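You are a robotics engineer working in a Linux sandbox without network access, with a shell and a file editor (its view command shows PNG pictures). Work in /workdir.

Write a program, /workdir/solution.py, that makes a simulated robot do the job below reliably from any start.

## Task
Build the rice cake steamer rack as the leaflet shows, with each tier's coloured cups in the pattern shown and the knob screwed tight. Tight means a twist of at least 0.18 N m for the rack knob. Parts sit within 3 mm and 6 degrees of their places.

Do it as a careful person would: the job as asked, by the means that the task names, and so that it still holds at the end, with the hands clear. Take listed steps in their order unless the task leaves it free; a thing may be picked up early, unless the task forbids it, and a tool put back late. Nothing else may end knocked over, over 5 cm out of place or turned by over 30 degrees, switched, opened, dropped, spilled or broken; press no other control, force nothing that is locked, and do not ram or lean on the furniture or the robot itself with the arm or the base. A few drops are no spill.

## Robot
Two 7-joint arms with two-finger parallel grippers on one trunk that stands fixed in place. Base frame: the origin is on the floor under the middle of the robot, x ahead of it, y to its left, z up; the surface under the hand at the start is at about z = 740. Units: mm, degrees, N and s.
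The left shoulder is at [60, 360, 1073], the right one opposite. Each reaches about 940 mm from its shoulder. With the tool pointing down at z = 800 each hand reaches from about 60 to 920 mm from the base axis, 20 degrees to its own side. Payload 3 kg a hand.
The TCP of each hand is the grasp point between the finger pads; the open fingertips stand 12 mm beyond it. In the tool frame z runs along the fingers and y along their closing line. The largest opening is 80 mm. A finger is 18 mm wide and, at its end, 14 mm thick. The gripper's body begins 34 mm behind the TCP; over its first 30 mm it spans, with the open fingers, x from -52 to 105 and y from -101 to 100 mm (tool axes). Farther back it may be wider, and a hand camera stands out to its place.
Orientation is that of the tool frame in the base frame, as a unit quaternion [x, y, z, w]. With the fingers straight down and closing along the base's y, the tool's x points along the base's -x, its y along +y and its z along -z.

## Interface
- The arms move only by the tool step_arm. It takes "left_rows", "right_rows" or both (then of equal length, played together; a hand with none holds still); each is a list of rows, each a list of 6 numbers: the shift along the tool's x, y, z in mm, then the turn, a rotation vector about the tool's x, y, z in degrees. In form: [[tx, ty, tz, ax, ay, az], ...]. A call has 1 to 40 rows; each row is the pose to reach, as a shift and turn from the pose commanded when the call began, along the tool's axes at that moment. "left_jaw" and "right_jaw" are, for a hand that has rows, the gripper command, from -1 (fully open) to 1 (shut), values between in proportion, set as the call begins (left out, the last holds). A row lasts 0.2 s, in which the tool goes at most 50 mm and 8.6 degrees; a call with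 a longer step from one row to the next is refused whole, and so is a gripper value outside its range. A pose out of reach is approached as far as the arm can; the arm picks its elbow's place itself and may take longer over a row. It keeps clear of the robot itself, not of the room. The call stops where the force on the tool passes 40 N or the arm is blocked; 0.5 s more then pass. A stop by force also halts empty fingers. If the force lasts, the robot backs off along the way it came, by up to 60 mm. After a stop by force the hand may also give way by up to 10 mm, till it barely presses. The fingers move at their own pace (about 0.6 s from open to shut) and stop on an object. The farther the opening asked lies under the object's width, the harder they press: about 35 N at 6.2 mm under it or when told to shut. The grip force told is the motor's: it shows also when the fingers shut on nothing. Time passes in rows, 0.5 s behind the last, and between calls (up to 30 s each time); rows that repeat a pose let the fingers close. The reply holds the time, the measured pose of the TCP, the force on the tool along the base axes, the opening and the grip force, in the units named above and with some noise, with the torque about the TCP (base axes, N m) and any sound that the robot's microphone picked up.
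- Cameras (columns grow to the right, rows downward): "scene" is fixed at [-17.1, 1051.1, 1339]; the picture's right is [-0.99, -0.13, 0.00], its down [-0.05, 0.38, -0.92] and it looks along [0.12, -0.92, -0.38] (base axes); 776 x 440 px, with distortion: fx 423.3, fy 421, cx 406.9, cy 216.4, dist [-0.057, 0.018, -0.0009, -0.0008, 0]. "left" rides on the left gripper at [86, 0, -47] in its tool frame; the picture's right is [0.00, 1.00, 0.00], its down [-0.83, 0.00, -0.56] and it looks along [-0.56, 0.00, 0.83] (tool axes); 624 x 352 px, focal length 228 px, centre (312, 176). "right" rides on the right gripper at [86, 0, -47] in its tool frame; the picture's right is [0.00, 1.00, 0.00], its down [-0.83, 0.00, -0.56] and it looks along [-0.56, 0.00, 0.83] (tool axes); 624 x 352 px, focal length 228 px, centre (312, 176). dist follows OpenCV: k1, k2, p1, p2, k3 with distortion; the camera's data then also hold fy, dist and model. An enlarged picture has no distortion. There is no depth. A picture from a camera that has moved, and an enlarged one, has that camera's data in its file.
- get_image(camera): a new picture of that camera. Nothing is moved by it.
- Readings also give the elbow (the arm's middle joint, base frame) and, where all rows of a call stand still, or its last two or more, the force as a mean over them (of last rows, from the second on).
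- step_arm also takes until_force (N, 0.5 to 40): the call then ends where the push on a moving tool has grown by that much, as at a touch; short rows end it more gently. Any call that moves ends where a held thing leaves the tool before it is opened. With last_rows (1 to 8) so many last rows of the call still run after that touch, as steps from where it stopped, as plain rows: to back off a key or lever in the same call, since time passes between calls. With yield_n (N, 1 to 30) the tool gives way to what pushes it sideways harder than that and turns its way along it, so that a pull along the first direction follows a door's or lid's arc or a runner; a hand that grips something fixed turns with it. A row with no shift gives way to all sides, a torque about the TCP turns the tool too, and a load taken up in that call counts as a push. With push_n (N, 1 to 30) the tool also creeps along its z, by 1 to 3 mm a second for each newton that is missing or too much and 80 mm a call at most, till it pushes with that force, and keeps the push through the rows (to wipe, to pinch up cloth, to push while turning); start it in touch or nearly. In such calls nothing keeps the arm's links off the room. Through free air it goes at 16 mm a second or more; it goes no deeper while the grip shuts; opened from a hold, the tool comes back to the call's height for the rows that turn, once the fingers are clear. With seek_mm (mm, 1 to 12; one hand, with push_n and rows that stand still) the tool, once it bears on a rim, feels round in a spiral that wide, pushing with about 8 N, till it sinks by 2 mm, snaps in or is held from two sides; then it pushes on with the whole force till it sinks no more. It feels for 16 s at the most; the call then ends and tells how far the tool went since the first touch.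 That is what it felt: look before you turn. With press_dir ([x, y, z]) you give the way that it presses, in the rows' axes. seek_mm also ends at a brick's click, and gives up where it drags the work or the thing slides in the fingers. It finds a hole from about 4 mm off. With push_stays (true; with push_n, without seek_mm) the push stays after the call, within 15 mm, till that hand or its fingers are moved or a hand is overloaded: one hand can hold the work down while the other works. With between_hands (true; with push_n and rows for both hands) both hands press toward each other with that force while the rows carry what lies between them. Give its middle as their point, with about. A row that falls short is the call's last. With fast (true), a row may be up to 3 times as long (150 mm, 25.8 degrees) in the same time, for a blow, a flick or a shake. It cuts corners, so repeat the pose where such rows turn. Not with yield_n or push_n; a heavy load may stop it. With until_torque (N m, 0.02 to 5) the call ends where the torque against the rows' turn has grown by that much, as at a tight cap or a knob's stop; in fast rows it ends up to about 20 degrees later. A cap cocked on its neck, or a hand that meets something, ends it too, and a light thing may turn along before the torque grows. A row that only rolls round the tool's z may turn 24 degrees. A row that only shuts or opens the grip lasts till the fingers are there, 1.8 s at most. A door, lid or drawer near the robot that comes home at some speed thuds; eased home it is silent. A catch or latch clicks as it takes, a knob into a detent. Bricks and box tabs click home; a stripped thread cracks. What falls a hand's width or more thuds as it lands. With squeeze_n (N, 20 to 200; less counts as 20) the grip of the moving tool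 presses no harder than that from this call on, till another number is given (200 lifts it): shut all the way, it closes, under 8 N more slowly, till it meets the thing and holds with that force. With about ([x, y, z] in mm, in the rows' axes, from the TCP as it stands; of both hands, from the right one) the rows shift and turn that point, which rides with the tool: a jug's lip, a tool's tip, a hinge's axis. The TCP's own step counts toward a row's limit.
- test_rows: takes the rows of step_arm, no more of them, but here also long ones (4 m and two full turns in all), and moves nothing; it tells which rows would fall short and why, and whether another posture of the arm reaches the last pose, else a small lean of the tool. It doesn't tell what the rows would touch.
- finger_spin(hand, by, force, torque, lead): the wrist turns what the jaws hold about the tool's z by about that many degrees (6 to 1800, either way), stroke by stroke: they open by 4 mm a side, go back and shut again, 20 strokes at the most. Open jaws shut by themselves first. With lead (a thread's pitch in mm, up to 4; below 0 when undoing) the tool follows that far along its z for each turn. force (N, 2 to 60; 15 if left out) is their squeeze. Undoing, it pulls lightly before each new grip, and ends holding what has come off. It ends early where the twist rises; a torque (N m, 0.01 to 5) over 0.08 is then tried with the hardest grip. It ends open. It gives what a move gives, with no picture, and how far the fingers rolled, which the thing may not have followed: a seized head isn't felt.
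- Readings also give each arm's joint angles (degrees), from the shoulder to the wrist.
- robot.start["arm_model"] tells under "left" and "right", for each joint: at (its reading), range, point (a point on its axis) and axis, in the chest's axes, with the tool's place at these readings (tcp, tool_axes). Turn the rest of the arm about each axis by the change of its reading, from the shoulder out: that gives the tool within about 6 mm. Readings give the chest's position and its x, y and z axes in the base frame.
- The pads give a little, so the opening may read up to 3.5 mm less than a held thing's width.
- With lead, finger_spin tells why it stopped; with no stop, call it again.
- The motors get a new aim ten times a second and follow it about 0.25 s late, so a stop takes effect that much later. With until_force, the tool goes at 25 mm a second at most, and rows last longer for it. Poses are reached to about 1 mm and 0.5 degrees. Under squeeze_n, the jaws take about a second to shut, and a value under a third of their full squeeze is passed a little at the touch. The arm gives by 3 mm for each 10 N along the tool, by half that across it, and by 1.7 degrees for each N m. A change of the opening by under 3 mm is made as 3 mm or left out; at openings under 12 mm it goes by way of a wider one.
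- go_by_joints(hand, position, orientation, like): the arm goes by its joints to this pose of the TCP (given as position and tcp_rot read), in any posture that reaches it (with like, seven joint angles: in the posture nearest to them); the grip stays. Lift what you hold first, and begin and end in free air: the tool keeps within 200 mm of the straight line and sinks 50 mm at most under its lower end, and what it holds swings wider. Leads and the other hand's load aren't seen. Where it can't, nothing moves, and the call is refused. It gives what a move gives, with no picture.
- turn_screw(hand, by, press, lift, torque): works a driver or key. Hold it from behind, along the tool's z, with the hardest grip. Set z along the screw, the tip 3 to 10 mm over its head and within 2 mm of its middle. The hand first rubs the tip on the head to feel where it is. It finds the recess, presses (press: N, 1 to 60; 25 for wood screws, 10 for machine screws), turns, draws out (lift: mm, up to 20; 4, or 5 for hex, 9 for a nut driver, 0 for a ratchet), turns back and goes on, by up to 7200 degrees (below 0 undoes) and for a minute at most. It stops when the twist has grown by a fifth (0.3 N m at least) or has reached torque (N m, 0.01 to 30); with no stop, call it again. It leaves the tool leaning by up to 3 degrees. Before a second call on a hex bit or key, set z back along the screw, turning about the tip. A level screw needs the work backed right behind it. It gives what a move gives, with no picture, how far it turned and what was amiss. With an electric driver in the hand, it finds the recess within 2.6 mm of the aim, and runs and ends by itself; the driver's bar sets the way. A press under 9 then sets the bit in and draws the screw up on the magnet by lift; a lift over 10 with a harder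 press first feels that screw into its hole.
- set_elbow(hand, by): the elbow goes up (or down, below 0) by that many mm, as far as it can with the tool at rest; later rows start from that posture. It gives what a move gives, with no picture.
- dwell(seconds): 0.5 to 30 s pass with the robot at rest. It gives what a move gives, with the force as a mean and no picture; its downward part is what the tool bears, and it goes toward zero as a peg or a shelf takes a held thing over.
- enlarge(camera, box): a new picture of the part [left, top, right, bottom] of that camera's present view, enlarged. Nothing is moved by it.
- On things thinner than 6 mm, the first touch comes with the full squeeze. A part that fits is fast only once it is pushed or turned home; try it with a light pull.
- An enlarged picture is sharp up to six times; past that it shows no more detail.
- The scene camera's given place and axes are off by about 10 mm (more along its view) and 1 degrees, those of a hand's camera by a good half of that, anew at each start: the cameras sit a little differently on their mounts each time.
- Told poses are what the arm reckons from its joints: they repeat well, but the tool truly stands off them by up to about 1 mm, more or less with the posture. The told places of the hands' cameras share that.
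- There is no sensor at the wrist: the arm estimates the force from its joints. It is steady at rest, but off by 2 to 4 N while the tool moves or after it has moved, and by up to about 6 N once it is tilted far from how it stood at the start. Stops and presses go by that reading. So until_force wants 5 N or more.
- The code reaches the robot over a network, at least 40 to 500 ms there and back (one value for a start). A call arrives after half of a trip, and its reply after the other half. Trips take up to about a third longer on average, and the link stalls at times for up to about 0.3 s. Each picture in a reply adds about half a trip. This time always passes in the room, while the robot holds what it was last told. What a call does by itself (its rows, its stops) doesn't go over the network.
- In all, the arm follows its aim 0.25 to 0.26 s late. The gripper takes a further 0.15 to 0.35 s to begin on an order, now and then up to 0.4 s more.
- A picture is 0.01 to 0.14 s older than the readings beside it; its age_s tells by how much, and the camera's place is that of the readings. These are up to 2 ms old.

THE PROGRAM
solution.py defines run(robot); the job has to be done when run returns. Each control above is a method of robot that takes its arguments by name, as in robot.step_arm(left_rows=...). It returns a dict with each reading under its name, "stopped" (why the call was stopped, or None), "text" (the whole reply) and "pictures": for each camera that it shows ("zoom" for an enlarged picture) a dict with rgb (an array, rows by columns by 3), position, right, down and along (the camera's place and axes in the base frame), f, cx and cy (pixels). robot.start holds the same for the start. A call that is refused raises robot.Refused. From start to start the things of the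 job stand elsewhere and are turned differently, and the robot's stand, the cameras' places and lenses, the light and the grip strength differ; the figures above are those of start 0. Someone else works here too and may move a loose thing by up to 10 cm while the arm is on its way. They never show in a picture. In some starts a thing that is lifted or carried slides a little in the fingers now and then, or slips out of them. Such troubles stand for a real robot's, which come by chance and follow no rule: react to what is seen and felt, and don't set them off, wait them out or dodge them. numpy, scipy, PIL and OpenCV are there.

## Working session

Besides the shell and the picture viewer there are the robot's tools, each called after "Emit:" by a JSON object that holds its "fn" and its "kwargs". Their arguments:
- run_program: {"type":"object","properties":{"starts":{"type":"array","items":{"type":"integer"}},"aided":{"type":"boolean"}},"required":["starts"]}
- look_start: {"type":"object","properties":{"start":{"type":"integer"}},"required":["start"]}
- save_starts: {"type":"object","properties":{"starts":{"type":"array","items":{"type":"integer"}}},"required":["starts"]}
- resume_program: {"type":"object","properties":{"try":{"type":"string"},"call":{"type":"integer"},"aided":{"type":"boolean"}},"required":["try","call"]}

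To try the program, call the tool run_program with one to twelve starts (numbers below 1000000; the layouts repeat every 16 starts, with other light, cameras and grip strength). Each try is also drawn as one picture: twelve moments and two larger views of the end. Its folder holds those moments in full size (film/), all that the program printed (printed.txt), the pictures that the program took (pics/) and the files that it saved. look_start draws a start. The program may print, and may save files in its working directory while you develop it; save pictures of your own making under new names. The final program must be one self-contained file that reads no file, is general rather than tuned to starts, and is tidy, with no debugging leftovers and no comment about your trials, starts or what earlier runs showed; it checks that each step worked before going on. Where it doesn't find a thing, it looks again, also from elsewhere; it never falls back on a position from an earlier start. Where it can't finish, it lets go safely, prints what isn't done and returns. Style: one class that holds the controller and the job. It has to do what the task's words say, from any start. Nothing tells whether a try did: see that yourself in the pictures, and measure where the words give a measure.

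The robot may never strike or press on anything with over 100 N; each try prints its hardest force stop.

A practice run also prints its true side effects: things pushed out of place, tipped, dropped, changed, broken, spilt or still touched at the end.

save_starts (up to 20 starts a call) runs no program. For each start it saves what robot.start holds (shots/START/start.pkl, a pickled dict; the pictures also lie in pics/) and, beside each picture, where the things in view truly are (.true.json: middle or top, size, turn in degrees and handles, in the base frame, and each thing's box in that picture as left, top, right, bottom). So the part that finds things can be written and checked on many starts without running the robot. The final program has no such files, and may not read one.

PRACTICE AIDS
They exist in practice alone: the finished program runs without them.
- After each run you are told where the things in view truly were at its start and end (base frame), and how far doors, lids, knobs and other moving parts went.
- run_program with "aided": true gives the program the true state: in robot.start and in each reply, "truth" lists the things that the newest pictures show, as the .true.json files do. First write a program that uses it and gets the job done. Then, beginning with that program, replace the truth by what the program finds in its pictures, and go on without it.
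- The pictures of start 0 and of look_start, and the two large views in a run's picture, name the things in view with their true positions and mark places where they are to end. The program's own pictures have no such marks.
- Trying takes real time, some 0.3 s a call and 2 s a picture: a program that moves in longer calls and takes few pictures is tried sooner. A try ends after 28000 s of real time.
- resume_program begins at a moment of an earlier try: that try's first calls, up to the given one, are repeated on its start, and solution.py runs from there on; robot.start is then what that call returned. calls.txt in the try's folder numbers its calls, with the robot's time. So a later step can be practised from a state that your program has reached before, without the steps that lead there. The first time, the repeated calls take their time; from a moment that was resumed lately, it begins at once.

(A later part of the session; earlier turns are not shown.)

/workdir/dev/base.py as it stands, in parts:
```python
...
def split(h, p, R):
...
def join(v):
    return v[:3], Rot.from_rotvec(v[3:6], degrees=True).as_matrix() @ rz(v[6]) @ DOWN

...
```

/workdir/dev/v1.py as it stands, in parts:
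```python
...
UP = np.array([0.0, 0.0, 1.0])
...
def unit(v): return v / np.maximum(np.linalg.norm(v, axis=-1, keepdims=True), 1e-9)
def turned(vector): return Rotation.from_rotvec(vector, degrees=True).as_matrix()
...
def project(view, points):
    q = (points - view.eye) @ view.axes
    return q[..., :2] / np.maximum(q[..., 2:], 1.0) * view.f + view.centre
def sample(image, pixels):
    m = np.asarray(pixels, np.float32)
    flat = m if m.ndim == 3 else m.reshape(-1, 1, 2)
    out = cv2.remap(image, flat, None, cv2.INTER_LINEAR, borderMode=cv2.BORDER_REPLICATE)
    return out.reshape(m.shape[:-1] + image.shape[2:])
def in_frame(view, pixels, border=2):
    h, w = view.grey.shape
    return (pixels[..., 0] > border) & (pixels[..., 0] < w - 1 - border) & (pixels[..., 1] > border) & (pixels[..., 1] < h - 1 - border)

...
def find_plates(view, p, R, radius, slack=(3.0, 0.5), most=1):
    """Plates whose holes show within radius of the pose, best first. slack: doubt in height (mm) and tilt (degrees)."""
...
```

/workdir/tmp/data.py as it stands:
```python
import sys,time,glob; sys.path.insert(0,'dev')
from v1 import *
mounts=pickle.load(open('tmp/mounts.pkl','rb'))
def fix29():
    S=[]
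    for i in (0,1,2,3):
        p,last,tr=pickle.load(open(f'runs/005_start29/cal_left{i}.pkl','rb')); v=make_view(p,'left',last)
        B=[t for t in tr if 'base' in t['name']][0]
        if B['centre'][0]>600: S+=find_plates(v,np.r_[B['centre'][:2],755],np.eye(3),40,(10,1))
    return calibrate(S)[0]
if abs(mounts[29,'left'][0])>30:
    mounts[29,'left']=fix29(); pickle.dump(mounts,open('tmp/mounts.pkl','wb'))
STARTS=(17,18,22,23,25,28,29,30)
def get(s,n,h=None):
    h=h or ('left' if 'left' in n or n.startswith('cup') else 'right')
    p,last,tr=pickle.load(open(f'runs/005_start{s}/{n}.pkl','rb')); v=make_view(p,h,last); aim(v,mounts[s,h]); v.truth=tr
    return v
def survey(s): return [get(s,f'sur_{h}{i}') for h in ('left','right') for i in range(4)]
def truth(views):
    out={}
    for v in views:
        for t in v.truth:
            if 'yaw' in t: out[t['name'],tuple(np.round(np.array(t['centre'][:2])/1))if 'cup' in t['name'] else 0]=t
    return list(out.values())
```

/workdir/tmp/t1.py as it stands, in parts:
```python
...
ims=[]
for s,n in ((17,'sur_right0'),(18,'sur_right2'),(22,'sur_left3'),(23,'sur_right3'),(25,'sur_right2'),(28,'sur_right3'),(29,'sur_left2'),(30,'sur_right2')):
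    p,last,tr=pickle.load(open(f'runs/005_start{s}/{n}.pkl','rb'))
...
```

View /workdir/tmp/a.png

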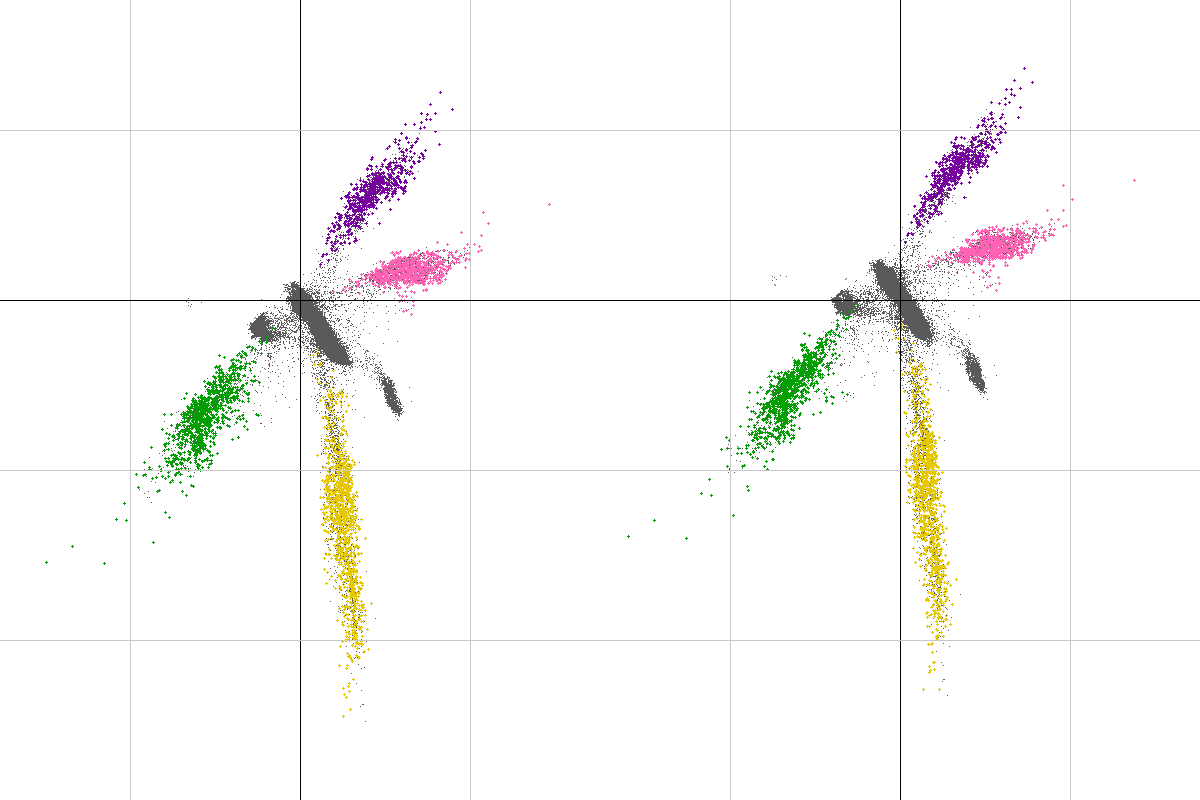

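```bash
cd /workdir; cat >> dev/v1.py <<'EOF'

# Round parts as stacks of cones ((height, radius), (height, radius)), measured from the foot.
SHAPES = {'cup': (((0, 17.0), (26.4, 23.5)), ((26.4, 25.5), (28, 25.5))),
          'knob': (((0, 11.0), (16, 11.0)), ((16, 17.5), (29.5, 17.5))),
          'spacer': (((0, 11.0), (52, 11.0)),)}
LENGTH = {'cup': 28.0, 'knob': 30.0, 'spacer': 52.0}
HUES = {'pink': (15, 0.62), 'purple': (56, 0.72), 'green': (230, 0.85), 'yellow': (282, 1.2)}

def likeness(view, name):
    """Map from 0 to 1 of how much each pixel looks like the named colour or part."""
    cache = view.__dict__.setdefault('maps', {})
    if name not in cache:
        log = np.log(cv2.GaussianBlur(view.rgb, (0, 0), 0.8) + 6)
        red, blue = log[..., 0] - log[..., 1], log[..., 2] - log[..., 1]
        if name in HUES:
            c, s = np.cos(np.radians(HUES[name][0])), np.sin(np.radians(HUES[name][0]))
            value = (red * c + blue * s - 1.7 * np.abs(blue * c - red * s)) / HUES[name][1] * 2.2 - 0.3
        elif name == 'knob':
            value = (np.percentile(view.grey, 70) - log.mean(2) - 0.4) / 0.6 - 3 * np.maximum(np.hypot(red, blue) - 0.25, 0)
        else:
            around = np.log(cv2.medianBlur(view.rgb.astype(np.uint8), 41) + np.float32(6))
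            change = log - around
            value = np.abs(change.mean(2)) * 1.5 + 4 * np.linalg.norm(change - change.mean(2, keepdims=True), axis=2) - 0.2
            value = value * np.clip(3 - 5 * np.hypot(red, blue), 0, 1)
        cache[name] = np.clip(value, 0, 1).astype(np.float32)
    return cache[name]

def outline(kind, p, axis, eye):
    """Points on the visible edges of a round part (middle p), their tangents, and points on their inner side."""
    foot = p - axis * LENGTH[kind] / 2
    h = (eye - foot) @ axis
    side = eye - foot - h * axis + 1e-6
    d = np.linalg.norm(side)
    frame = np.array([side / d, np.cross(axis, side / d), axis])
    angles = np.radians(np.arange(-175, 180, 10.0 if kind != 'spacer' else 17.5))
    rows = []
    for (z0, r0), (z1, r1) in SHAPES[kind]:
        limit = np.arccos(np.clip((r0 + (r1 - r0) / (z1 - z0) * (h - z0)) / d, -1, 1))
        for z, r, cap in ((z0, r0, h < z0), (z1, r1, h > z1)):
            facing = np.abs(angles) < limit
            for radius, keep, middle in [(r, facing != cap, (z0 + z1) / 2)] + ([(r, facing & cap, z), (4.7, np.full(len(angles), cap), z)] if kind == 'spacer' else []):
                rows += [(radius * c, radius * s, z, -s, c, 0, middle) for c, s in zip(np.cos(angles[keep]), np.sin(angles[keep]))]
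        if 0.2 < limit < np.pi - 0.2:
            for c, s in ((np.cos(limit), np.sin(limit)), (np.cos(limit), -np.sin(limit))):
                for z in np.arange(z0 + 2, z1 - 1, 3.0):
                    r = r0 + (r1 - r0) * (z - z0) / (z1 - z0)
                    rows.append((r * c, r * s, z, (r1 - r0) * c, (r1 - r0) * s, z1 - z0, z))
    rows = np.array(rows)
    shown = np.ones(len(rows), bool)
    for z, r in (circle for cone in SHAPES[kind] for circle in cone):
        t = (z - rows[:, 2]) / (h - rows[:, 2] + 1e-6)
        through = rows[:, :2] + t[:, None] * ([d, 0] - rows[:, :2])
        shown &= ~((t > 1e-3) & (t < 1) & (np.linalg.norm(through, axis=1) < r - 0.05))
        if kind != 'spacer':
            shown &= ~((t < 1e-3) & (np.linalg.norm(through, axis=1) < r - 0.3))
    rows = rows[shown]
    return foot + rows[:, :3] @ frame, unit(rows[:, 3:6]) @ frame, foot + rows[:, 6:] * axis

def edge_search(view, part, reach):
    """For each outline point: where it is, how its image moves along its normal, and the offset (mm) and strength of the best edge near it."""
    points, tangents, inner = outline(part.kind, part.p, part.axis, view.eye)
    pixels = project(view, points)
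    along = unit(project(view, points + 0.1 * tangents) - pixels)
    normal = np.c_[along[:, 1], -along[:, 0]]
    normal *= np.sign(((pixels - project(view, inner)) * normal).sum(1, keepdims=True))
    keep = in_frame(view, pixels, 3) & ~behind_fingers(view, pixels, points)
    points, pixels, normal, along = points[keep], pixels[keep], normal[keep], along[keep]
    if len(points) < 12:
        return None
    scale = view.f / ((part.p - view.eye) @ view.axes[:, 2])
    n = int(max(2, reach * scale))
    ticks = np.arange(-n - 4, n + 5)
    line = pixels[:, None] + ticks[None, :, None] * normal[:, None]
    def profile(image): return sum(sample(image, line + k * along[:, None]) for k in (-1.2, 0, 1.2)) / 3
    rgb = profile(view.rgb)
    response = (np.linalg.norm(rgb[:, 4:-2] - rgb[:, 2:-4], axis=2) / (rgb[:, 3:-3].mean(2).mean(1, keepdims=True) + 15))
    if part.kind == 'spacer':
        strength = np.minimum(response / 0.25, 1)
        merit = strength + 0.1 * response
    else:
        like = profile(likeness(view, part.colour or part.kind))
        gate = np.maximum(like[:, :-6] + like[:, 1:-5] - like[:, 5:-1] - like[:, 6:], 0) / 2
        strength = np.minimum(2 * gate, 1)
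        merit = gate * np.sqrt(response)
    peak = (response[:, 1:-1] >= response[:, :-2]) & (response[:, 1:-1] >= response[:, 2:])
    best = (merit[:, 1:-1] * peak * np.exp(-0.5 * (ticks[4:-4] / n) ** 2)).argmax(1)
    k = np.arange(len(points))
    a, b, c = (response[k, best + j] for j in range(3))
    offset = ticks[4:-4][best] + np.clip(0.5 * (a - c) / np.minimum(a + c - 2 * b, -1e-6), -0.5, 0.5)
    rays = (pixels - view.centre) / view.f
    depth = (points - view.eye) @ view.axes[:, 2]
    gradient = np.c_[normal, -(normal * rays).sum(1)] @ view.axes.T * (view.f / depth / scale)[:, None]
    return points, gradient, offset / scale, strength[k, best + 1] * peak[k, best], np.full(len(k), max(0.35, 0.6 / scale))

def behind_fingers(view, pixels, points):
    """Which of these points the fingers of the camera's own hand may hide."""
    p, R = view.tool
    eye, local = (view.eye - p) @ R, (points - p) @ R
    t = (10 - eye[0]) / (local[..., 0] - eye[0] - 1e-6)
    hit = eye + t[..., None] * (local - eye)
    y, z = np.abs(hit[..., 1]) - view.gap / 2, hit[..., 2]
    return (t > 0) & (t < 0.97) & (y > np.clip(-0.9 * z - 12, -1, 25) - 0.12 * view.gap / 2) & (y < np.maximum(19, 14 - z * 1.2)) & (z < 22)

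def fit_part(views, guess, reaches=(7, 5, 3, 2, 1.5), slack=(15.0, 6.0, 15.0)):
    """Fits a round part's outline to the pictures; slack is the doubt in place, height (mm) and tilt (degrees)."""
    part = Record(**vars(guess))
    part.quality = 0.0
    prior = 1 / np.array([slack[0], slack[0], slack[1]] + [np.radians(slack[2])] * 3)
    for reach in reaches:
        found = [e for e in (edge_search(view, part, reach) for view in views) if e]
        if not found:
            return part
        points, gradient, offset, strength, noise = (np.concatenate(column) for column in zip(*found))
        J = np.c_[gradient, np.cross(points - part.p, gradient)]
        so_far = np.r_[part.p - guess.p, np.cross(guess.axis, part.axis)]
        x = np.zeros(6)
        for spread in (0.6, 0.4, 0.25, 0.2):
            w = strength / (1 + ((offset - J @ x) / np.maximum(noise, spread * reach)) ** 2) ** 2 / (2 * noise) ** 2
            x = np.linalg.solve(J.T @ (J * w[:, None]) + np.diag(prior ** 2), J.T @ (w * offset) - prior ** 2 * so_far)
        part.p, part.axis = part.p + x[:3], turned(np.degrees(x[3:])) @ part.axis
        part.quality = float(np.mean(strength * (np.abs(offset - J @ x) < 2 * noise)))
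    return part

def draw(view, part, im, col=(0,0,255)):
    pts = project(view, outline(part.kind, part.p, part.axis, view.eye)[0])
    for u in pts: cv2.circle(im, (int(u[0]*16), int(u[1]*16)), 12, col, -1, cv2.LINE_AA, 4)
def tilt(axis): return np.degrees(np.arccos(np.clip(axis[2], -1, 1)))
EOF
cat > tmp/t4.py <<'EOF'
from data import *
np.set_printoptions(precision=1,suppress=True,linewidth=200)
ims=[]
for s in STARTS:
    out=[]
    for n in ('cup0','cup1','cup2','cup3','near_knob','near_spacer'):
        try: v=get(s,n)
        except Exception: continue
        kind=n[:3] if 'cup' in n else n[5:]
        T=[t for t in v.truth if kind in t['name']]
        if not T: continue
        t=min(T,key=lambda t:np.linalg.norm(project(v,np.array(t['centre']))-[312,176]))
        X=np.array(t['centre']); ax=UP
        if kind=='spacer' and t['tilt']>45: ax=np.array([0,1.,0]) if s!=29 else np.array([1.,0,0])
        g=Record(kind=kind,colour=t['name'].split()[0] if kind=='cup' else None,p=X+np.random.randn(3)*1.5,axis=ax)
        t0=time.time(); f=fit_part([v],g,(9,7,5,4,3,2,1.5,1.5) if kind=='cup' else (4,3,2,1.5,1.5),(15,4,15))
        out.append('%s %s t%d/%d q%.2f'%(n[-4:],f.p-X,tilt(f.axis),t['tilt'],f.quality))
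        im=v.rgb[...,::-1].astype(np.uint8).copy(); draw(v,f,im); u=project(v,f.p).astype(int); u=np.clip(u,[104,104],[624-104,352-104])
        ims.append(im[u[1]-104:u[1]+104,u[0]-104:u[0]+104][::-1,::-1])
    print(s,' | '.join(out), '%.2f'%(time.time()-t0))
while len(ims)%6: ims.append(ims[0]*0)
cv2.imwrite('tmp/a.png',np.vstack([np.hstack(ims[i:i+6]) for i in range(0,len(ims),6)]))
EOF
python tmp/t4.py
```

```text
17 cup0 [-8.4 -0.6 -2.4] t23/25 q1.00 | cup1 [ 1.2 -1.2 -3. ] t24/25 q0.80 | cup2 [-1.   0.4 -2.6] t1/0 q1.00 | cup3 [ 1.   0.3 -2.6] t0/0 q0.80 | knob [-1.3  0.7 -4.3] t5/0 q0.87 | acer [ 0.3 -0.1 -2.7] t88/90 q0.82 0.00
18 cup0 [ 0.   0.1 -2.2] t0/0 q0.75 | cup1 [ 0.4 -0.2 -2.8] t0/0 q0.90 | cup2 [ 0.9 -0.3 -2.3] t0/0 q0.86 | cup3 [ 0.4  0.3 -2.8] t0/0 q0.74 | knob [-0.3  0.4 -3.9] t3/0 q0.98 | acer [ 0.3  1.8 -3. ] t0/0 q0.81 0.00
22 cup0 [ 0.8 -0.3 -2.8] t0/0 q0.76 | cup1 [-0.6 -0.1 -2.9] t1/0 q1.00 | cup2 [-1.2 -0.1 -2.6] t2/0 q1.00 | cup3 [ 1.1  0.1 -2.6] t1/0 q0.74 | knob [-0.  -1.1 -2.1] t3/0 q0.84 | acer [ 0. -1. -1.] t89/90 q0.87 0.00
23 cup0 [-5.1 -0.5 -2.8] t11/18 q1.00 | cup1 [ 1.9 -0.4 -2.4] t0/0 q0.86 | cup2 [-1.1 -0.2 -2.4] t1/0 q1.00 | cup3 [ 1.3  0.2 -2.4] t0/0 q0.81 | knob [ 0.8  1.1 -4.5] t5/0 q0.84 | acer [-2.8  0.2 -5.1] t4/0 q1.00 0.00
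25 cup0 [ 1.2 -0.  -2.5] t24/25 q0.93 | cup1 [ 0.6 -0.1 -2.8] t0/0 q0.84 | cup2 [ 0.4 -0.3 -2.3] t1/0 q0.86 | cup3 [ 1.1  0.3 -3. ] t1/0 q0.71 | knob [-0.2  0.9 -1.4] t4/0 q0.65 | acer [-0.5  0.9 -2. ] t1/0 q0.76 0.01
28 cup0 [-7.5  0.3 -2.8] t15/21 q1.00 | cup1 [ 0.3  1.  -2.9] t0/0 q0.85 | cup2 [ 0.3  0.3 -2.6] t0/0 q0.78 | cup3 [ 0.4  1.  -2.9] t0/0 q0.78 | knob [ 0.7  0.1 -2.7] t7/0 q0.64 | acer [-1.6  0.7 -5.7] t3/0 q0.98 0.00
29 cup0 [-7.1 -0.  -3.1] t16/24 q1.00 | cup1 [ 1.6  1.  -2.6] t0/0 q0.68 | cup2 [-1.2  0.7 -2.7] t1/0 q1.00 | cup3 [ 1.7  0.8 -2.9] t0/0 q0.72 | knob [ 1.1 -0.2 -3. ] t7/0 q0.65 | acer [ 0.6 -0.1 -1.9] t90/90 q0.83 0.00
30 cup0 [-5.9 -1.9 -3.5] t18/22 q1.00 | cup1 [ 1.8 -1.1 -2.6] t0/0 q0.82 | cup2 [ 2.2 -0.3 -2.4] t0/0 q0.87 | cup3 [ 2.2 -0.6 -2.9] t0/0 q0.71 | knob [-1.2 -1.6 -4.3] t4/0 q0.96 | acer [-0.9 -1.2 -2.1] t0/0 q0.72 0.00
```

View /workdir/tmp/a.png

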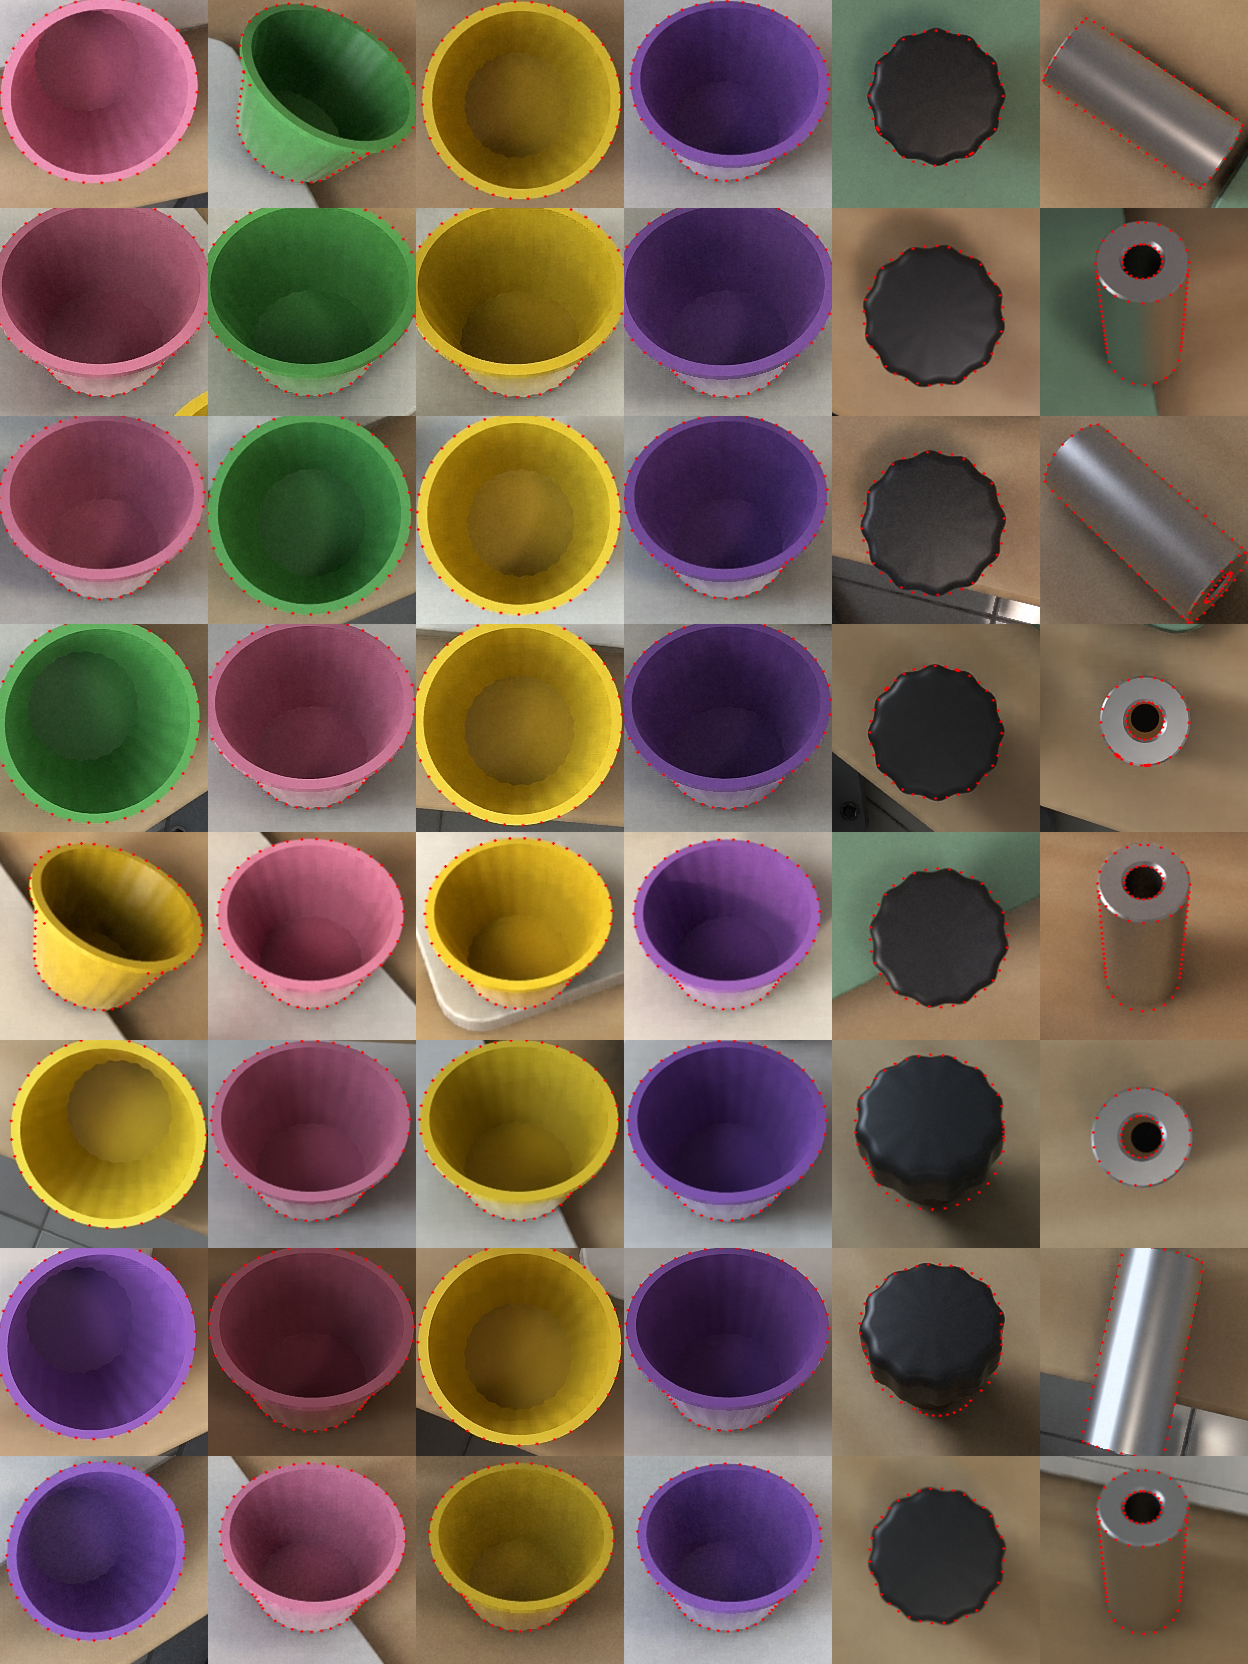

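```bash
cd /workdir; cat > tmp/t5.py <<'EOF'
from data import *
import v1
np.set_printoptions(precision=2,suppress=True,linewidth=200)
for s in STARTS:
    v=get(s,'near_tier'); t=[t for t in v.truth if 'tier' in t['name']][0]
    X=np.r_[t['centre'][:2],751]; pl=find_plates(v,X,np.eye(3),20,(5,5))[0]
    V=survey(s); T=truth(V); E=[]
    for t2 in T:
        if 'cup' in t2['name'] or 'knob' in t2['name']:
            kind='cup' if 'cup' in t2['name'] else 'knob'
            f=fit_part(V,Record(kind=kind,colour=t2['name'].split()[0] if kind=='cup' else None,p=np.array(t2['centre']),axis=UP),(9,7,5,4,3,2,2))
            if kind=='cup': E.append(np.r_[f.p-t2['centre'],tilt(f.axis)-t2['tilt'],f.quality,t2['tilt']])
            else: K=np.r_[f.p-t2['centre'],tilt(f.axis)-t2['tilt'],f.quality]
    E=np.array(E)
    print(s,'tier',pl.p-X,t['foot_top_z'],round(tilt(pl.R[:,2]),1),pl.count,'| cups mean',E.mean(0)[:5],'maxabs',np.abs(E).max(0)[:4],'minq %.2f'%E[:,4].min(),'| knob',K)
EOF
python tmp/t5.py
```

```text
17 tier [ 1.31 -0.03  0.52] [748.0, 786.0] 0.0 29 | cups mean [ 0.49 -0.72 -0.66 -1.54  0.58] maxabs [ 4.49  3.39  4.2  20.78] minq 0.46 | knob [-1.11 -0.9  -1.88 12.18  0.83]
18 tier [-0.4   1.36  0.12] [748.0, 786.0] 0.0 27 | cups mean [-1.5  -0.12 -0.21  7.83  0.55] maxabs [ 3.57  1.83  3.5  16.42] minq 0.39 | knob [-1.59  0.77  1.03  2.41  0.83]
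22 tier [-0.57 -0.53  0.2 ] [748.0, 786.0] 0.1 27 | cups mean [-0.69  0.69 -2.43  6.97  0.57] maxabs [ 2.47  3.58  8.68 12.71] minq 0.46 | knob [-0.43 -2.17 -2.55  5.53  0.66]
23 tier [-0.12  0.83  0.3 ] [748.0, 786.0] 0.0 28 | cups mean [ 0.    0.1  -1.03  7.64  0.6 ] maxabs [ 2.77  2.88  4.33 12.15] minq 0.52 | knob [-0.77 -0.8  -2.06  8.15  0.76]
25 tier [0.28 0.38 0.3 ] [748.0, 786.0] 0.0 27 | cups mean [ 0.4  -0.36 -1.15  5.15  0.57] maxabs [1.96 1.3  2.02 8.92] minq 0.45 | knob [-1.59 -2.49 -4.5  11.62  0.93]
28 tier [0.17 0.4  0.32] [748.0, 786.0] 0.1 27 | cups mean [-0.42 -0.04 -0.65  7.55  0.6 ] maxabs [ 3.93  1.98  5.78 11.2 ] minq 0.51 | knob [-1.46  0.75  0.96  8.48  0.71]
29 tier [0.45 0.13 0.07] [748.0, 786.0] 0.0 28 | cups mean [-0.21 -1.03 -0.66  6.95  0.61] maxabs [ 4.24  2.8   3.15 13.4 ] minq 0.41 | knob [-0.69  1.23 -0.41  4.74  0.63]
30 tier [-0.88  0.82 -0.48] [739.0, 794.0] 4.5 28 | cups mean [ 1.2  -0.71 -1.02  5.35  0.6 ] maxabs [ 2.97  2.94  3.99 11.78] minq 0.43 | knob [ 0.17 -0.61  1.41  1.48  0.73]
```

```bash
cd /workdir; cat > tmp/t6.py <<'EOF'
from data import *
import sys
np.set_printoptions(precision=2,suppress=True,linewidth=200)
s=int(sys.argv[1]); V=survey(s); T=truth(V); rows=[]
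for t2 in [t for t in T if 'cup' in t['name']][:12:2]:
    f=fit_part(V,Record(kind='cup',colour=t2['name'].split()[0],p=np.array(t2['centre']),axis=UP),(9,7,5,4,3,2,2))
    print(f.p-t2['centre'],tilt(f.axis),t2['tilt'],f.quality); row=[]
    for v in V:
        u=project(v,f.p)
        if not in_frame(v,u,5) or len(row)==6: continue
        M=np.array([[4,0,100-4*u[0]],[0,4,100-4*u[1]]])
        im=cv2.warpAffine(v.rgb[...,::-1].astype(np.uint8),M,(200,200),flags=cv2.INTER_CUBIC)
        pts=outline('cup',f.p,f.axis,v.eye)[0]; px=project(v,pts); hid=behind_fingers(v,px,pts)
        for q,hh in zip(px,hid): cv2.circle(im,(int(100+4*(q[0]-u[0])+.5),int(100+4*(q[1]-u[1])+.5)),1,(255,0,0) if hh else (0,0,255),-1)
        row.append(im)
    rows.append(np.hstack(row+[im*0]*(6-len(row))))
cv2.imwrite('tmp/a.png',np.vstack(rows))
EOF
python tmp/t6.py 18
```

```text
[-2.53  0.65  1.73] 8.441705902530847 0 0.5509219169616699
[-3.57 -0.99 -0.82] 3.5756291651236642 0 0.5522486567497253
[ 0.14 -0.59 -1.19] 8.932941873388687 0 0.49523574113845825
[-2.63  0.35  1.87] 1.5444494171756014 0 0.6783047318458557
[-3.15 -0.29 -0.91] 6.672082209631423 0 0.39668408036231995
[ 0.06 -1.83 -0.69] 9.994394255751054 0 0.5033305883407593
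```

View /workdir/tmp/a.png

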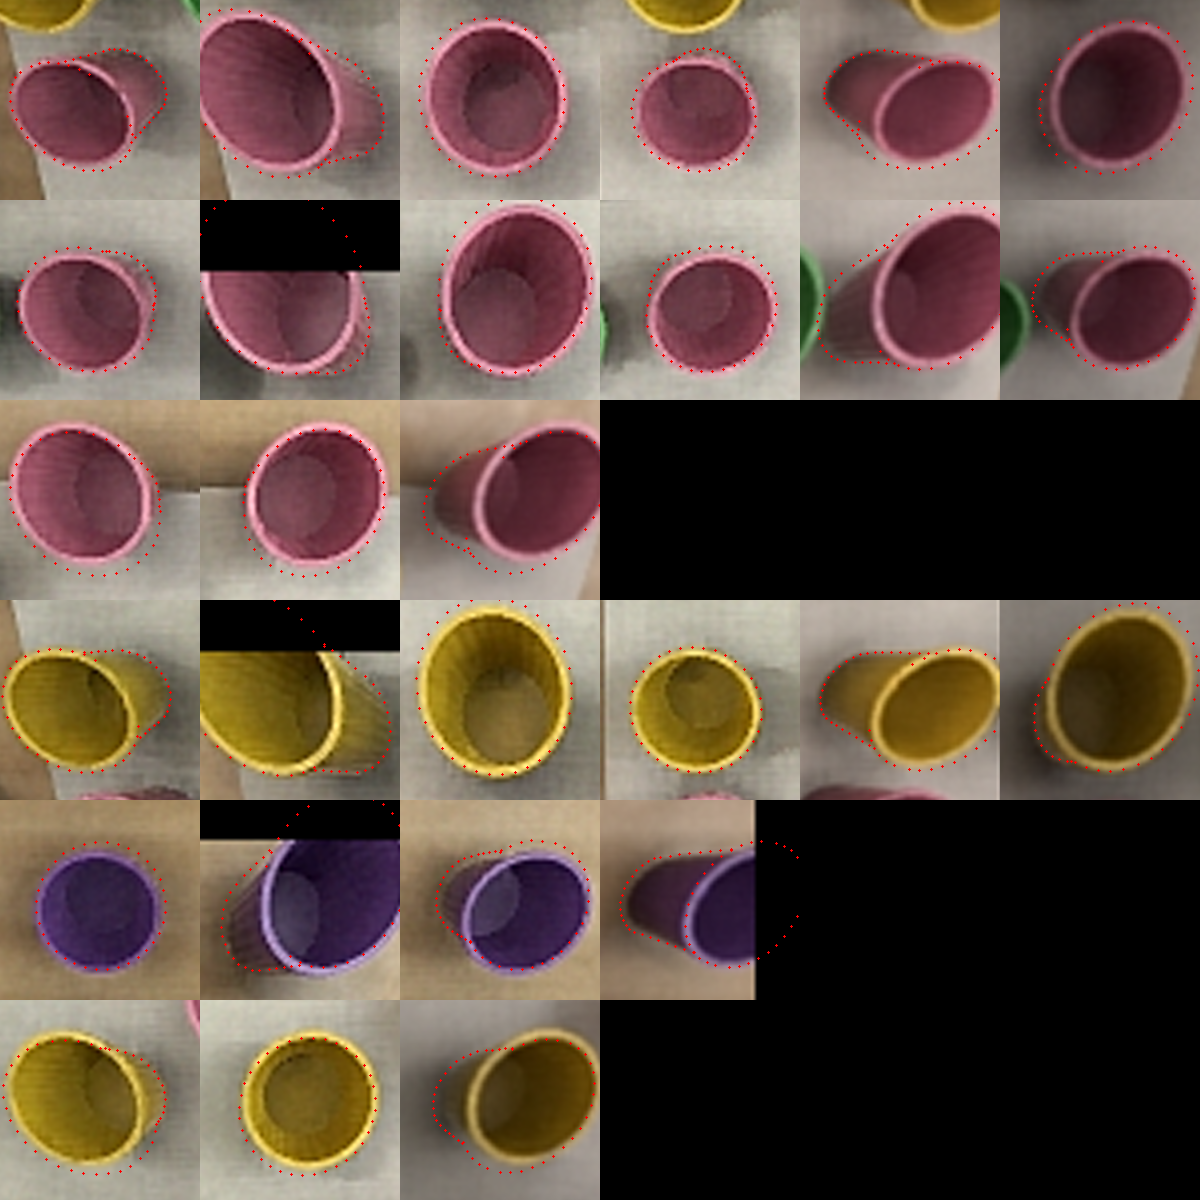

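```bash
cd /workdir; python - <<'EOF'
s=open('dev/v1.py').read()
s=s.replace("""    response = (np.linalg.norm(rgb[:, 4:-2] - rgb[:, 2:-4], axis=2) / (rgb[:, 3:-3].mean(2).mean(1, keepdims=True) + 15))
""","""    log = np.log(rgb + 15)
    change = log[:, 4:-2] - log[:, 2:-4]
    response = np.linalg.norm(change - (1 - SHADE[part.kind]) * change.mean(2, keepdims=True), axis=2)
""")
s=s.replace("HUES = {","SHADE = {'cup': 0.1, 'knob': 1.0, 'spacer': 0.5}\nHUES = {")
s=s.replace("strength = np.minimum(response / 0.25, 1)","strength = np.minimum(response / 0.1, 1)").replace("strength + 0.1 * response","strength + 0.3 * response")
s=s.replace("'cup': (((0, 17.0), (26.4, 23.5)), ((26.4, 25.5), (28, 25.5)))","'cup': (((0, 16.8), (26.4, 23.1)), ((26.4, 25.0), (28, 25.0)))")
s=s.replace("((16, 17.5), (29.5, 17.5))","((16, 17.2), (29, 17.2))")
open('dev/v1.py','w').write(s)
EOF
cat > tmp/t7.py <<'EOF'
from data import *
import v1
np.set_printoptions(precision=2,suppress=True,linewidth=200)
D=[(s,survey(s)) for s in STARTS]
for shade in (0,0.05,0.1,0.2):
    v1.SHADE['cup']=shade; E=[]
    for s,V in D:
        for t2 in truth(V):
            if 'cup' in t2['name']:
                f=fit_part(V,Record(kind='cup',colour=t2['name'].split()[0],p=np.array(t2['centre'])+np.random.randn(3)*2,axis=UP),(9,7,5,4,3,2,2))
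                E.append(np.r_[f.p-t2['centre'],tilt(f.axis)-t2['tilt'],f.quality,t2['tilt']])
    E=np.array(E); print(shade,'mean',E.mean(0)[:5],'sd',E.std(0)[:5],'max',np.abs(E).max(0)[:4],'minq',E[:,4].min())
EOF
python tmp/t7.py; python tmp/t4.py
```

```text
0 mean [-0.35 -0.66  0.01  5.21  0.6 ] sd [1.26 1.68 2.07 6.36 0.09] max [ 3.82  5.71  5.84 20.79] minq 0.4117647111415863
0.05 mean [-0.49 -0.87 -0.35  5.15  0.58] sd [1.53 1.69 2.12 6.14 0.09] max [ 5.14  5.26  5.81 20.63] minq 0.35970962047576904
0.1 mean [-0.45 -0.82 -0.46  5.35  0.59] sd [1.53 1.61 1.97 6.18 0.09] max [ 4.26  5.02  5.29 21.12] minq 0.39587175846099854
0.2 mean [-0.1  -0.62 -0.37  5.53  0.58] sd [1.54 1.55 2.09 6.62 0.09] max [ 3.89  5.65  9.25 20.23] minq 0.38402044773101807
17 cup0 [-8.5 -0.5  0.8] t23/25 q1.00 | cup1 [ 0.6 -0.6 -1.9] t23/25 q0.82 | cup2 [-1.4 -0.3  0.7] t4/0 q1.00 | cup3 [-0.4  0.5 -0.6] t0/0 q0.80 | knob [-0.4 -0.7  1. ] t4/0 q0.88 | acer [ 0.5 -0.1 -2.4] t87/90 q0.91 0.00
18 cup0 [-1.3  0.7 -0.4] t0/0 q0.76 | cup1 [-0.6  0.4 -1.2] t0/0 q0.88 | cup2 [ 0.  0. -1.] t0/0 q0.85 | cup3 [-1.1  0.5 -0.9] t0/0 q0.74 | knob [-0.8 -0.  -3. ] t1/0 q0.72 | acer [ 0.   1.8 -2.4] t0/0 q0.87 0.00
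22 cup0 [-0.8 -0.3 -0.7] t0/0 q0.74 | cup1 [-0.9 -0.1 -0.3] t1/0 q1.00 | cup2 [-1.3 -0.2 -0.6] t1/0 q1.00 | cup3 [-0.2 -0.  -0.9] t0/0 q0.73 | knob [-0.5 -1.  -2.2] t1/0 q1.00 | acer [ 0.1 -1.  -1.2] t89/90 q0.93 0.00
23 cup0 [-5.4 -0.4  0.1] t11/18 q1.00 | cup1 [ 0.6 -0.4 -0.6] t0/0 q0.87 | cup2 [-1.4 -0.1  0.4] t2/0 q1.00 | cup3 [ 0.   0.  -0.6] t0/0 q0.79 | knob [ 0.4  0.6 -2.4] t2/0 q0.68 | acer [-3.1  1.3 -3.4] t6/0 q0.93 0.00
25 cup0 [ 1.   0.1 -2.1] t21/25 q0.90 | cup1 [-0.7  0.6 -0.7] t0/0 q0.83 | cup2 [-0.3  0.  -1.3] t0/0 q0.81 | cup3 [-0.9  0.7 -0.5] t0/0 q0.69 | knob [-0.7  0.3 -0.9] t0/0 q0.97 | acer [-1.   0.8 -0.3] t0/0 q0.85 0.00
28 cup0 [-7.9 -0.2  0.5] t15/21 q1.00 | cup1 [-1.3  0.9 -0.8] t0/0 q0.80 | cup2 [-1.5  0.7 -0.1] t1/0 q0.77 | cup3 [-1.4  0.8 -0.6] t0/0 q0.73 | knob [-0.9 -1.3  0.4] t5/0 q0.55 | acer [-1.2 -1.2 -3.5] t3/0 q0.98 0.00
29 cup0 [-7.6  0.2  0.1] t17/24 q1.00 | cup1 [-0.1  1.  -0.4] t0/0 q0.69 | cup2 [-1.4  0.4  0.1] t0/0 q1.00 | cup3 [ 0.2  0.7 -1.1] t0/0 q0.72 | knob [ 0.3 -1.  -0.6] t7/0 q0.63 | acer [ 0.6 -0.1 -1.3] t91/90 q0.89 0.00
30 cup0 [-6.5 -1.5  0.8] t20/22 q1.00 | cup1 [ 0.4 -0.4 -0.5] t0/0 q0.81 | cup2 [-0.3 -0.2  0.4] t0/0 q0.81 | cup3 [ 0.7 -0.1 -0.9] t0/0 q0.69 | knob [-0.7 -0.7  0.3] t5/0 q0.76 | acer [-1.4 -1.4 -0.9] t0/0 q0.81 0.00
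```

```bash
cd /workdir; cat > tmp/t8.py <<'EOF'
from data import *
np.set_printoptions(precision=2,suppress=True,linewidth=220)
s=18; ims=[]
for n in ('sur_left3','sur_left2','cal_left0','cup2'):
    v=get(s,n); T=[t for t in v.truth if 'cup' in t['name']]
    T.sort(key=lambda t:np.linalg.norm(np.array(t['centre'][:2])-v.eye[:2]))
    for t in T[:2]:
        X=np.array(t['centre'])+[0,0,14]
        ticks=np.arange(-37.5,37.5,.25); plane=X+ticks[None,:,None]*[1,0,0]+ticks[:,None,None]*[0,1,0]
        im=sample(v.rgb,project(v,plane))[...,::-1].astype(np.uint8).copy()
        for a in np.radians(np.arange(0,360,10)): cv2.circle(im,(int(150+100*np.cos(a)),int(150+100*np.sin(a))),1,(0,0,255),-1)
        cv2.putText(im,n,(3,14),0,0.45,(0,0,255),1); ims.append(im)
cv2.imwrite('tmp/a.png',np.vstack([np.hstack(ims[:4]),np.hstack(ims[4:])]))
EOF
python tmp/t8.py
```

```text
(no output)
```

View /workdir/tmp/a.png

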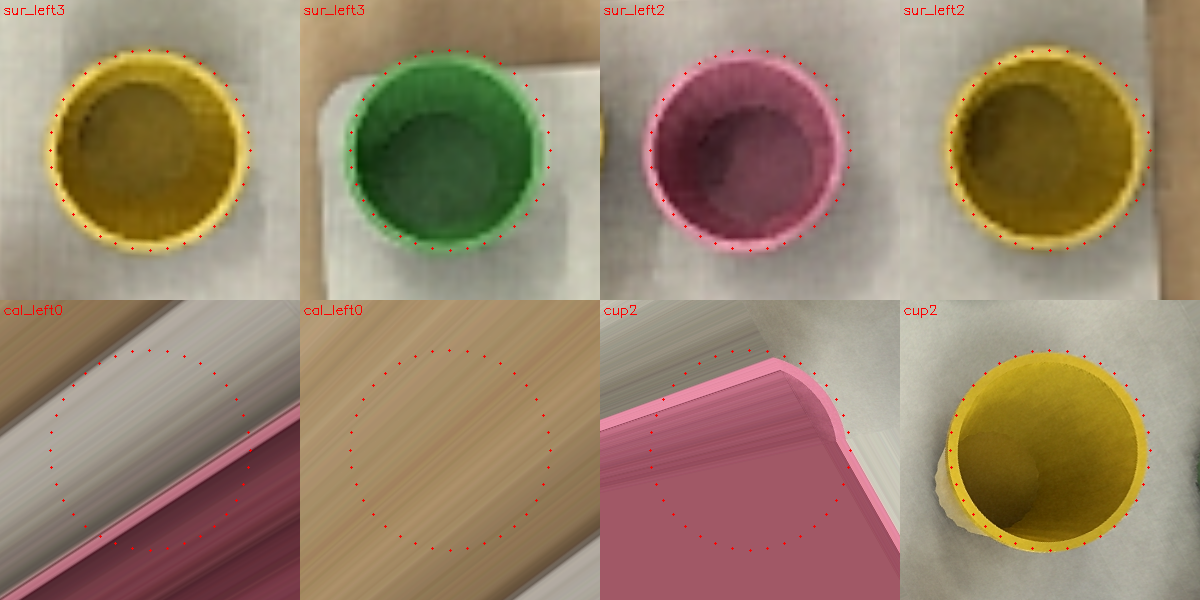

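```bash
cd /workdir; python - <<'EOF'
s=open('dev/v1.py').read()
a=s.index("HUES = {"); b=s.index("def outline(")
s=s[:a]+'''HUES = {'pink': (15, 0.56), 'purple': (61, 0.68), 'green': (229, 0.75), 'yellow': (285, 0.9)}

def hue_strength(rgb, colour):
    red, blue = rgb[..., 0] - rgb[..., 1], rgb[..., 2] - rgb[..., 1]
    c, s = np.cos(np.radians(HUES[colour][0])), np.sin(np.radians(HUES[colour][0]))
    return (red * c + blue * s - 1.7 * np.abs(blue * c - red * s)) / HUES[colour][1]

def likeness(view, name):
    """Map from 0 to 1 of how much each pixel looks like the named colour or part."""
    cache = view.__dict__.setdefault('maps', {})
    if name not in cache:
        rgb = cv2.GaussianBlur(view.rgb, (0, 0), 0.8)
        level = rgb.mean(2) + 8
        colourful = (rgb.max(2) - rgb.min(2)) / level
        if name in HUES:
            value = hue_strength(rgb, name) / level * 2.2 - 0.3
        elif name == 'knob':
            value = (np.percentile(view.grey, 70) - np.log(level) - 0.4) / 0.6 - 3 * np.maximum(colourful - 0.25, 0)
        else:
            change = np.log((rgb + 8) / (cv2.medianBlur(view.rgb.astype(np.uint8), 41) + np.float32(8)))
            value = np.abs(change.mean(2)) * 1.5 + 4 * np.linalg.norm(change - change.mean(2, keepdims=True), axis=2) - 0.2
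            value = value * np.clip(4 - 5 * colourful, 0, 1)
        cache[name] = np.clip(value, 0, 1).astype(np.float32)
    return cache[name]

'''+s[b:]
a=s.index("    log = np.log(rgb + 15)\n"); b=s.index("    peak = (response[:, 1:-1] >=")
s=s[:a]+'''    level = rgb.mean((1, 2))[:, None] + 15
    if part.kind == 'spacer':
        change = rgb[:, 4:-2] - rgb[:, 2:-4]
        response = np.linalg.norm(change - 0.5 * change.mean(2, keepdims=True), axis=2) / level
        strength = np.minimum(response / 0.1, 1)
        merit = strength + 0.3 * response
    else:
        trait = hue_strength(rgb, part.colour) if part.colour else -rgb.mean(2)
        response = np.maximum(trait[:, 2:-4] - trait[:, 4:-2], 0) / level
        like = profile(likeness(view, part.colour or part.kind))
        gate = np.maximum(like[:, :-6] + like[:, 1:-5] - like[:, 5:-1] - like[:, 6:], 0) / 2
        strength = np.minimum(2 * gate, 1)
        merit = gate * response
'''+s[b:]
open('dev/v1.py','w').write(s)
EOF
sed -i 's/for shade in (0,0.05,0.1,0.2)/for shade in (0,)/' tmp/t7.py; python tmp/t7.py; python tmp/t4.py
```

```text
0 mean [-0.6   0.15 -0.01  1.98  0.84] sd [0.81 0.76 0.78 2.74 0.07] max [ 2.58  3.44  2.71 16.6 ] minq 0.6337875127792358
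17 cup0 [-7.5 -4.8  0.6] t29/25 q0.47 | cup1 [ 0.5 -0.5 -1.5] t23/25 q0.85 | cup2 [-1.   0.4  0.2] t0/0 q1.00 | cup3 [-0.5  0.5 -0.4] t0/0 q0.80 | knob [0.1 0.4 1.3] t1/0 q0.64 | acer [ 0.5  0.  -2.2] t87/90 q0.92 0.00
18 cup0 [-1.2  0.7 -0.4] t0/0 q0.73 | cup1 [-0.6  0.5 -1. ] t0/0 q0.93 | cup2 [-0.1  0.2 -0.7] t0/0 q0.88 | cup3 [-1.4  0.6 -0.6] t0/0 q0.72 | knob [-0.8 -0.  -2.5] t1/0 q0.72 | acer [ 0.1  1.8 -2.6] t0/0 q0.87 0.01
22 cup0 [-0.7 -0.3 -0.7] t0/0 q0.79 | cup1 [-1.  -0.1  0. ] t1/0 q1.00 | cup2 [-1.2 -0.2 -0. ] t0/0 q1.00 | cup3 [-0.4 -0.1 -0.6] t0/0 q0.74 | knob [-0.7 -1.   0.9] t0/0 q0.86 | acer [ 0.1 -1.  -1.1] t89/90 q0.93 0.01
23 cup0 [-0.8  0.4  0.1] t17/18 q1.00 | cup1 [ 0.5 -0.4 -0.4] t0/0 q0.88 | cup2 [-1.4 -0.2  0.4] t1/0 q1.00 | cup3 [-0.1 -0.  -0.4] t0/0 q0.79 | knob [-0.  -0.1  0.5] t0/0 q0.94 | acer [-0.7  2.1 -3.1] t3/0 q1.00 0.01
25 cup0 [ 0.4  0.7 -1. ] t23/25 q0.93 | cup1 [-0.6  0.7 -0.7] t0/0 q0.85 | cup2 [-1.   0.2 -0.4] t0/0 q0.79 | cup3 [-0.7  0.7 -0.6] t0/0 q0.69 | knob [-0.5  0.3 -2.2] t1/0 q0.93 | acer [-0.6  0.9 -1.3] t0/0 q0.84 0.01
28 cup0 [-7.8  0.2  0.5] t15/21 q1.00 | cup1 [-1.2  0.9 -0.8] t0/0 q0.82 | cup2 [-0.9  0.8 -0.5] t0/0 q0.81 | cup3 [-1.4  0.8 -0.6] t0/0 q0.76 | knob [ 0.6 -0.  -2.8] t7/0 q0.54 | acer [ 2.   1.9 -3.6] t5/0 q1.00 0.01
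29 cup0 [-7.4  0.3 -0.4] t16/24 q1.00 | cup1 [ 0.2  1.  -0.8] t0/0 q0.69 | cup2 [-1.3  0.7 -0.3] t0/0 q1.00 | cup3 [ 0.   0.7 -0.8] t0/0 q0.70 | knob [ 0.3 -1.2 -0.3] t8/0 q0.64 | acer [ 0.6 -0.1 -1.6] t91/90 q0.88 0.00
30 cup0 [-6.4 -1.6  0.2] t19/22 q1.00 | cup1 [ 0.6 -0.3 -0.5] t0/0 q0.84 | cup2 [ 0.8 -0.2 -0.5] t0/0 q0.84 | cup3 [ 0.4 -0.1 -0.6] t0/0 q0.73 | knob [-0.2 -1.4  0.1] t0/0 q0.97 | acer [-1.1 -1.3 -1.7] t0/0 q0.80 0.01
```

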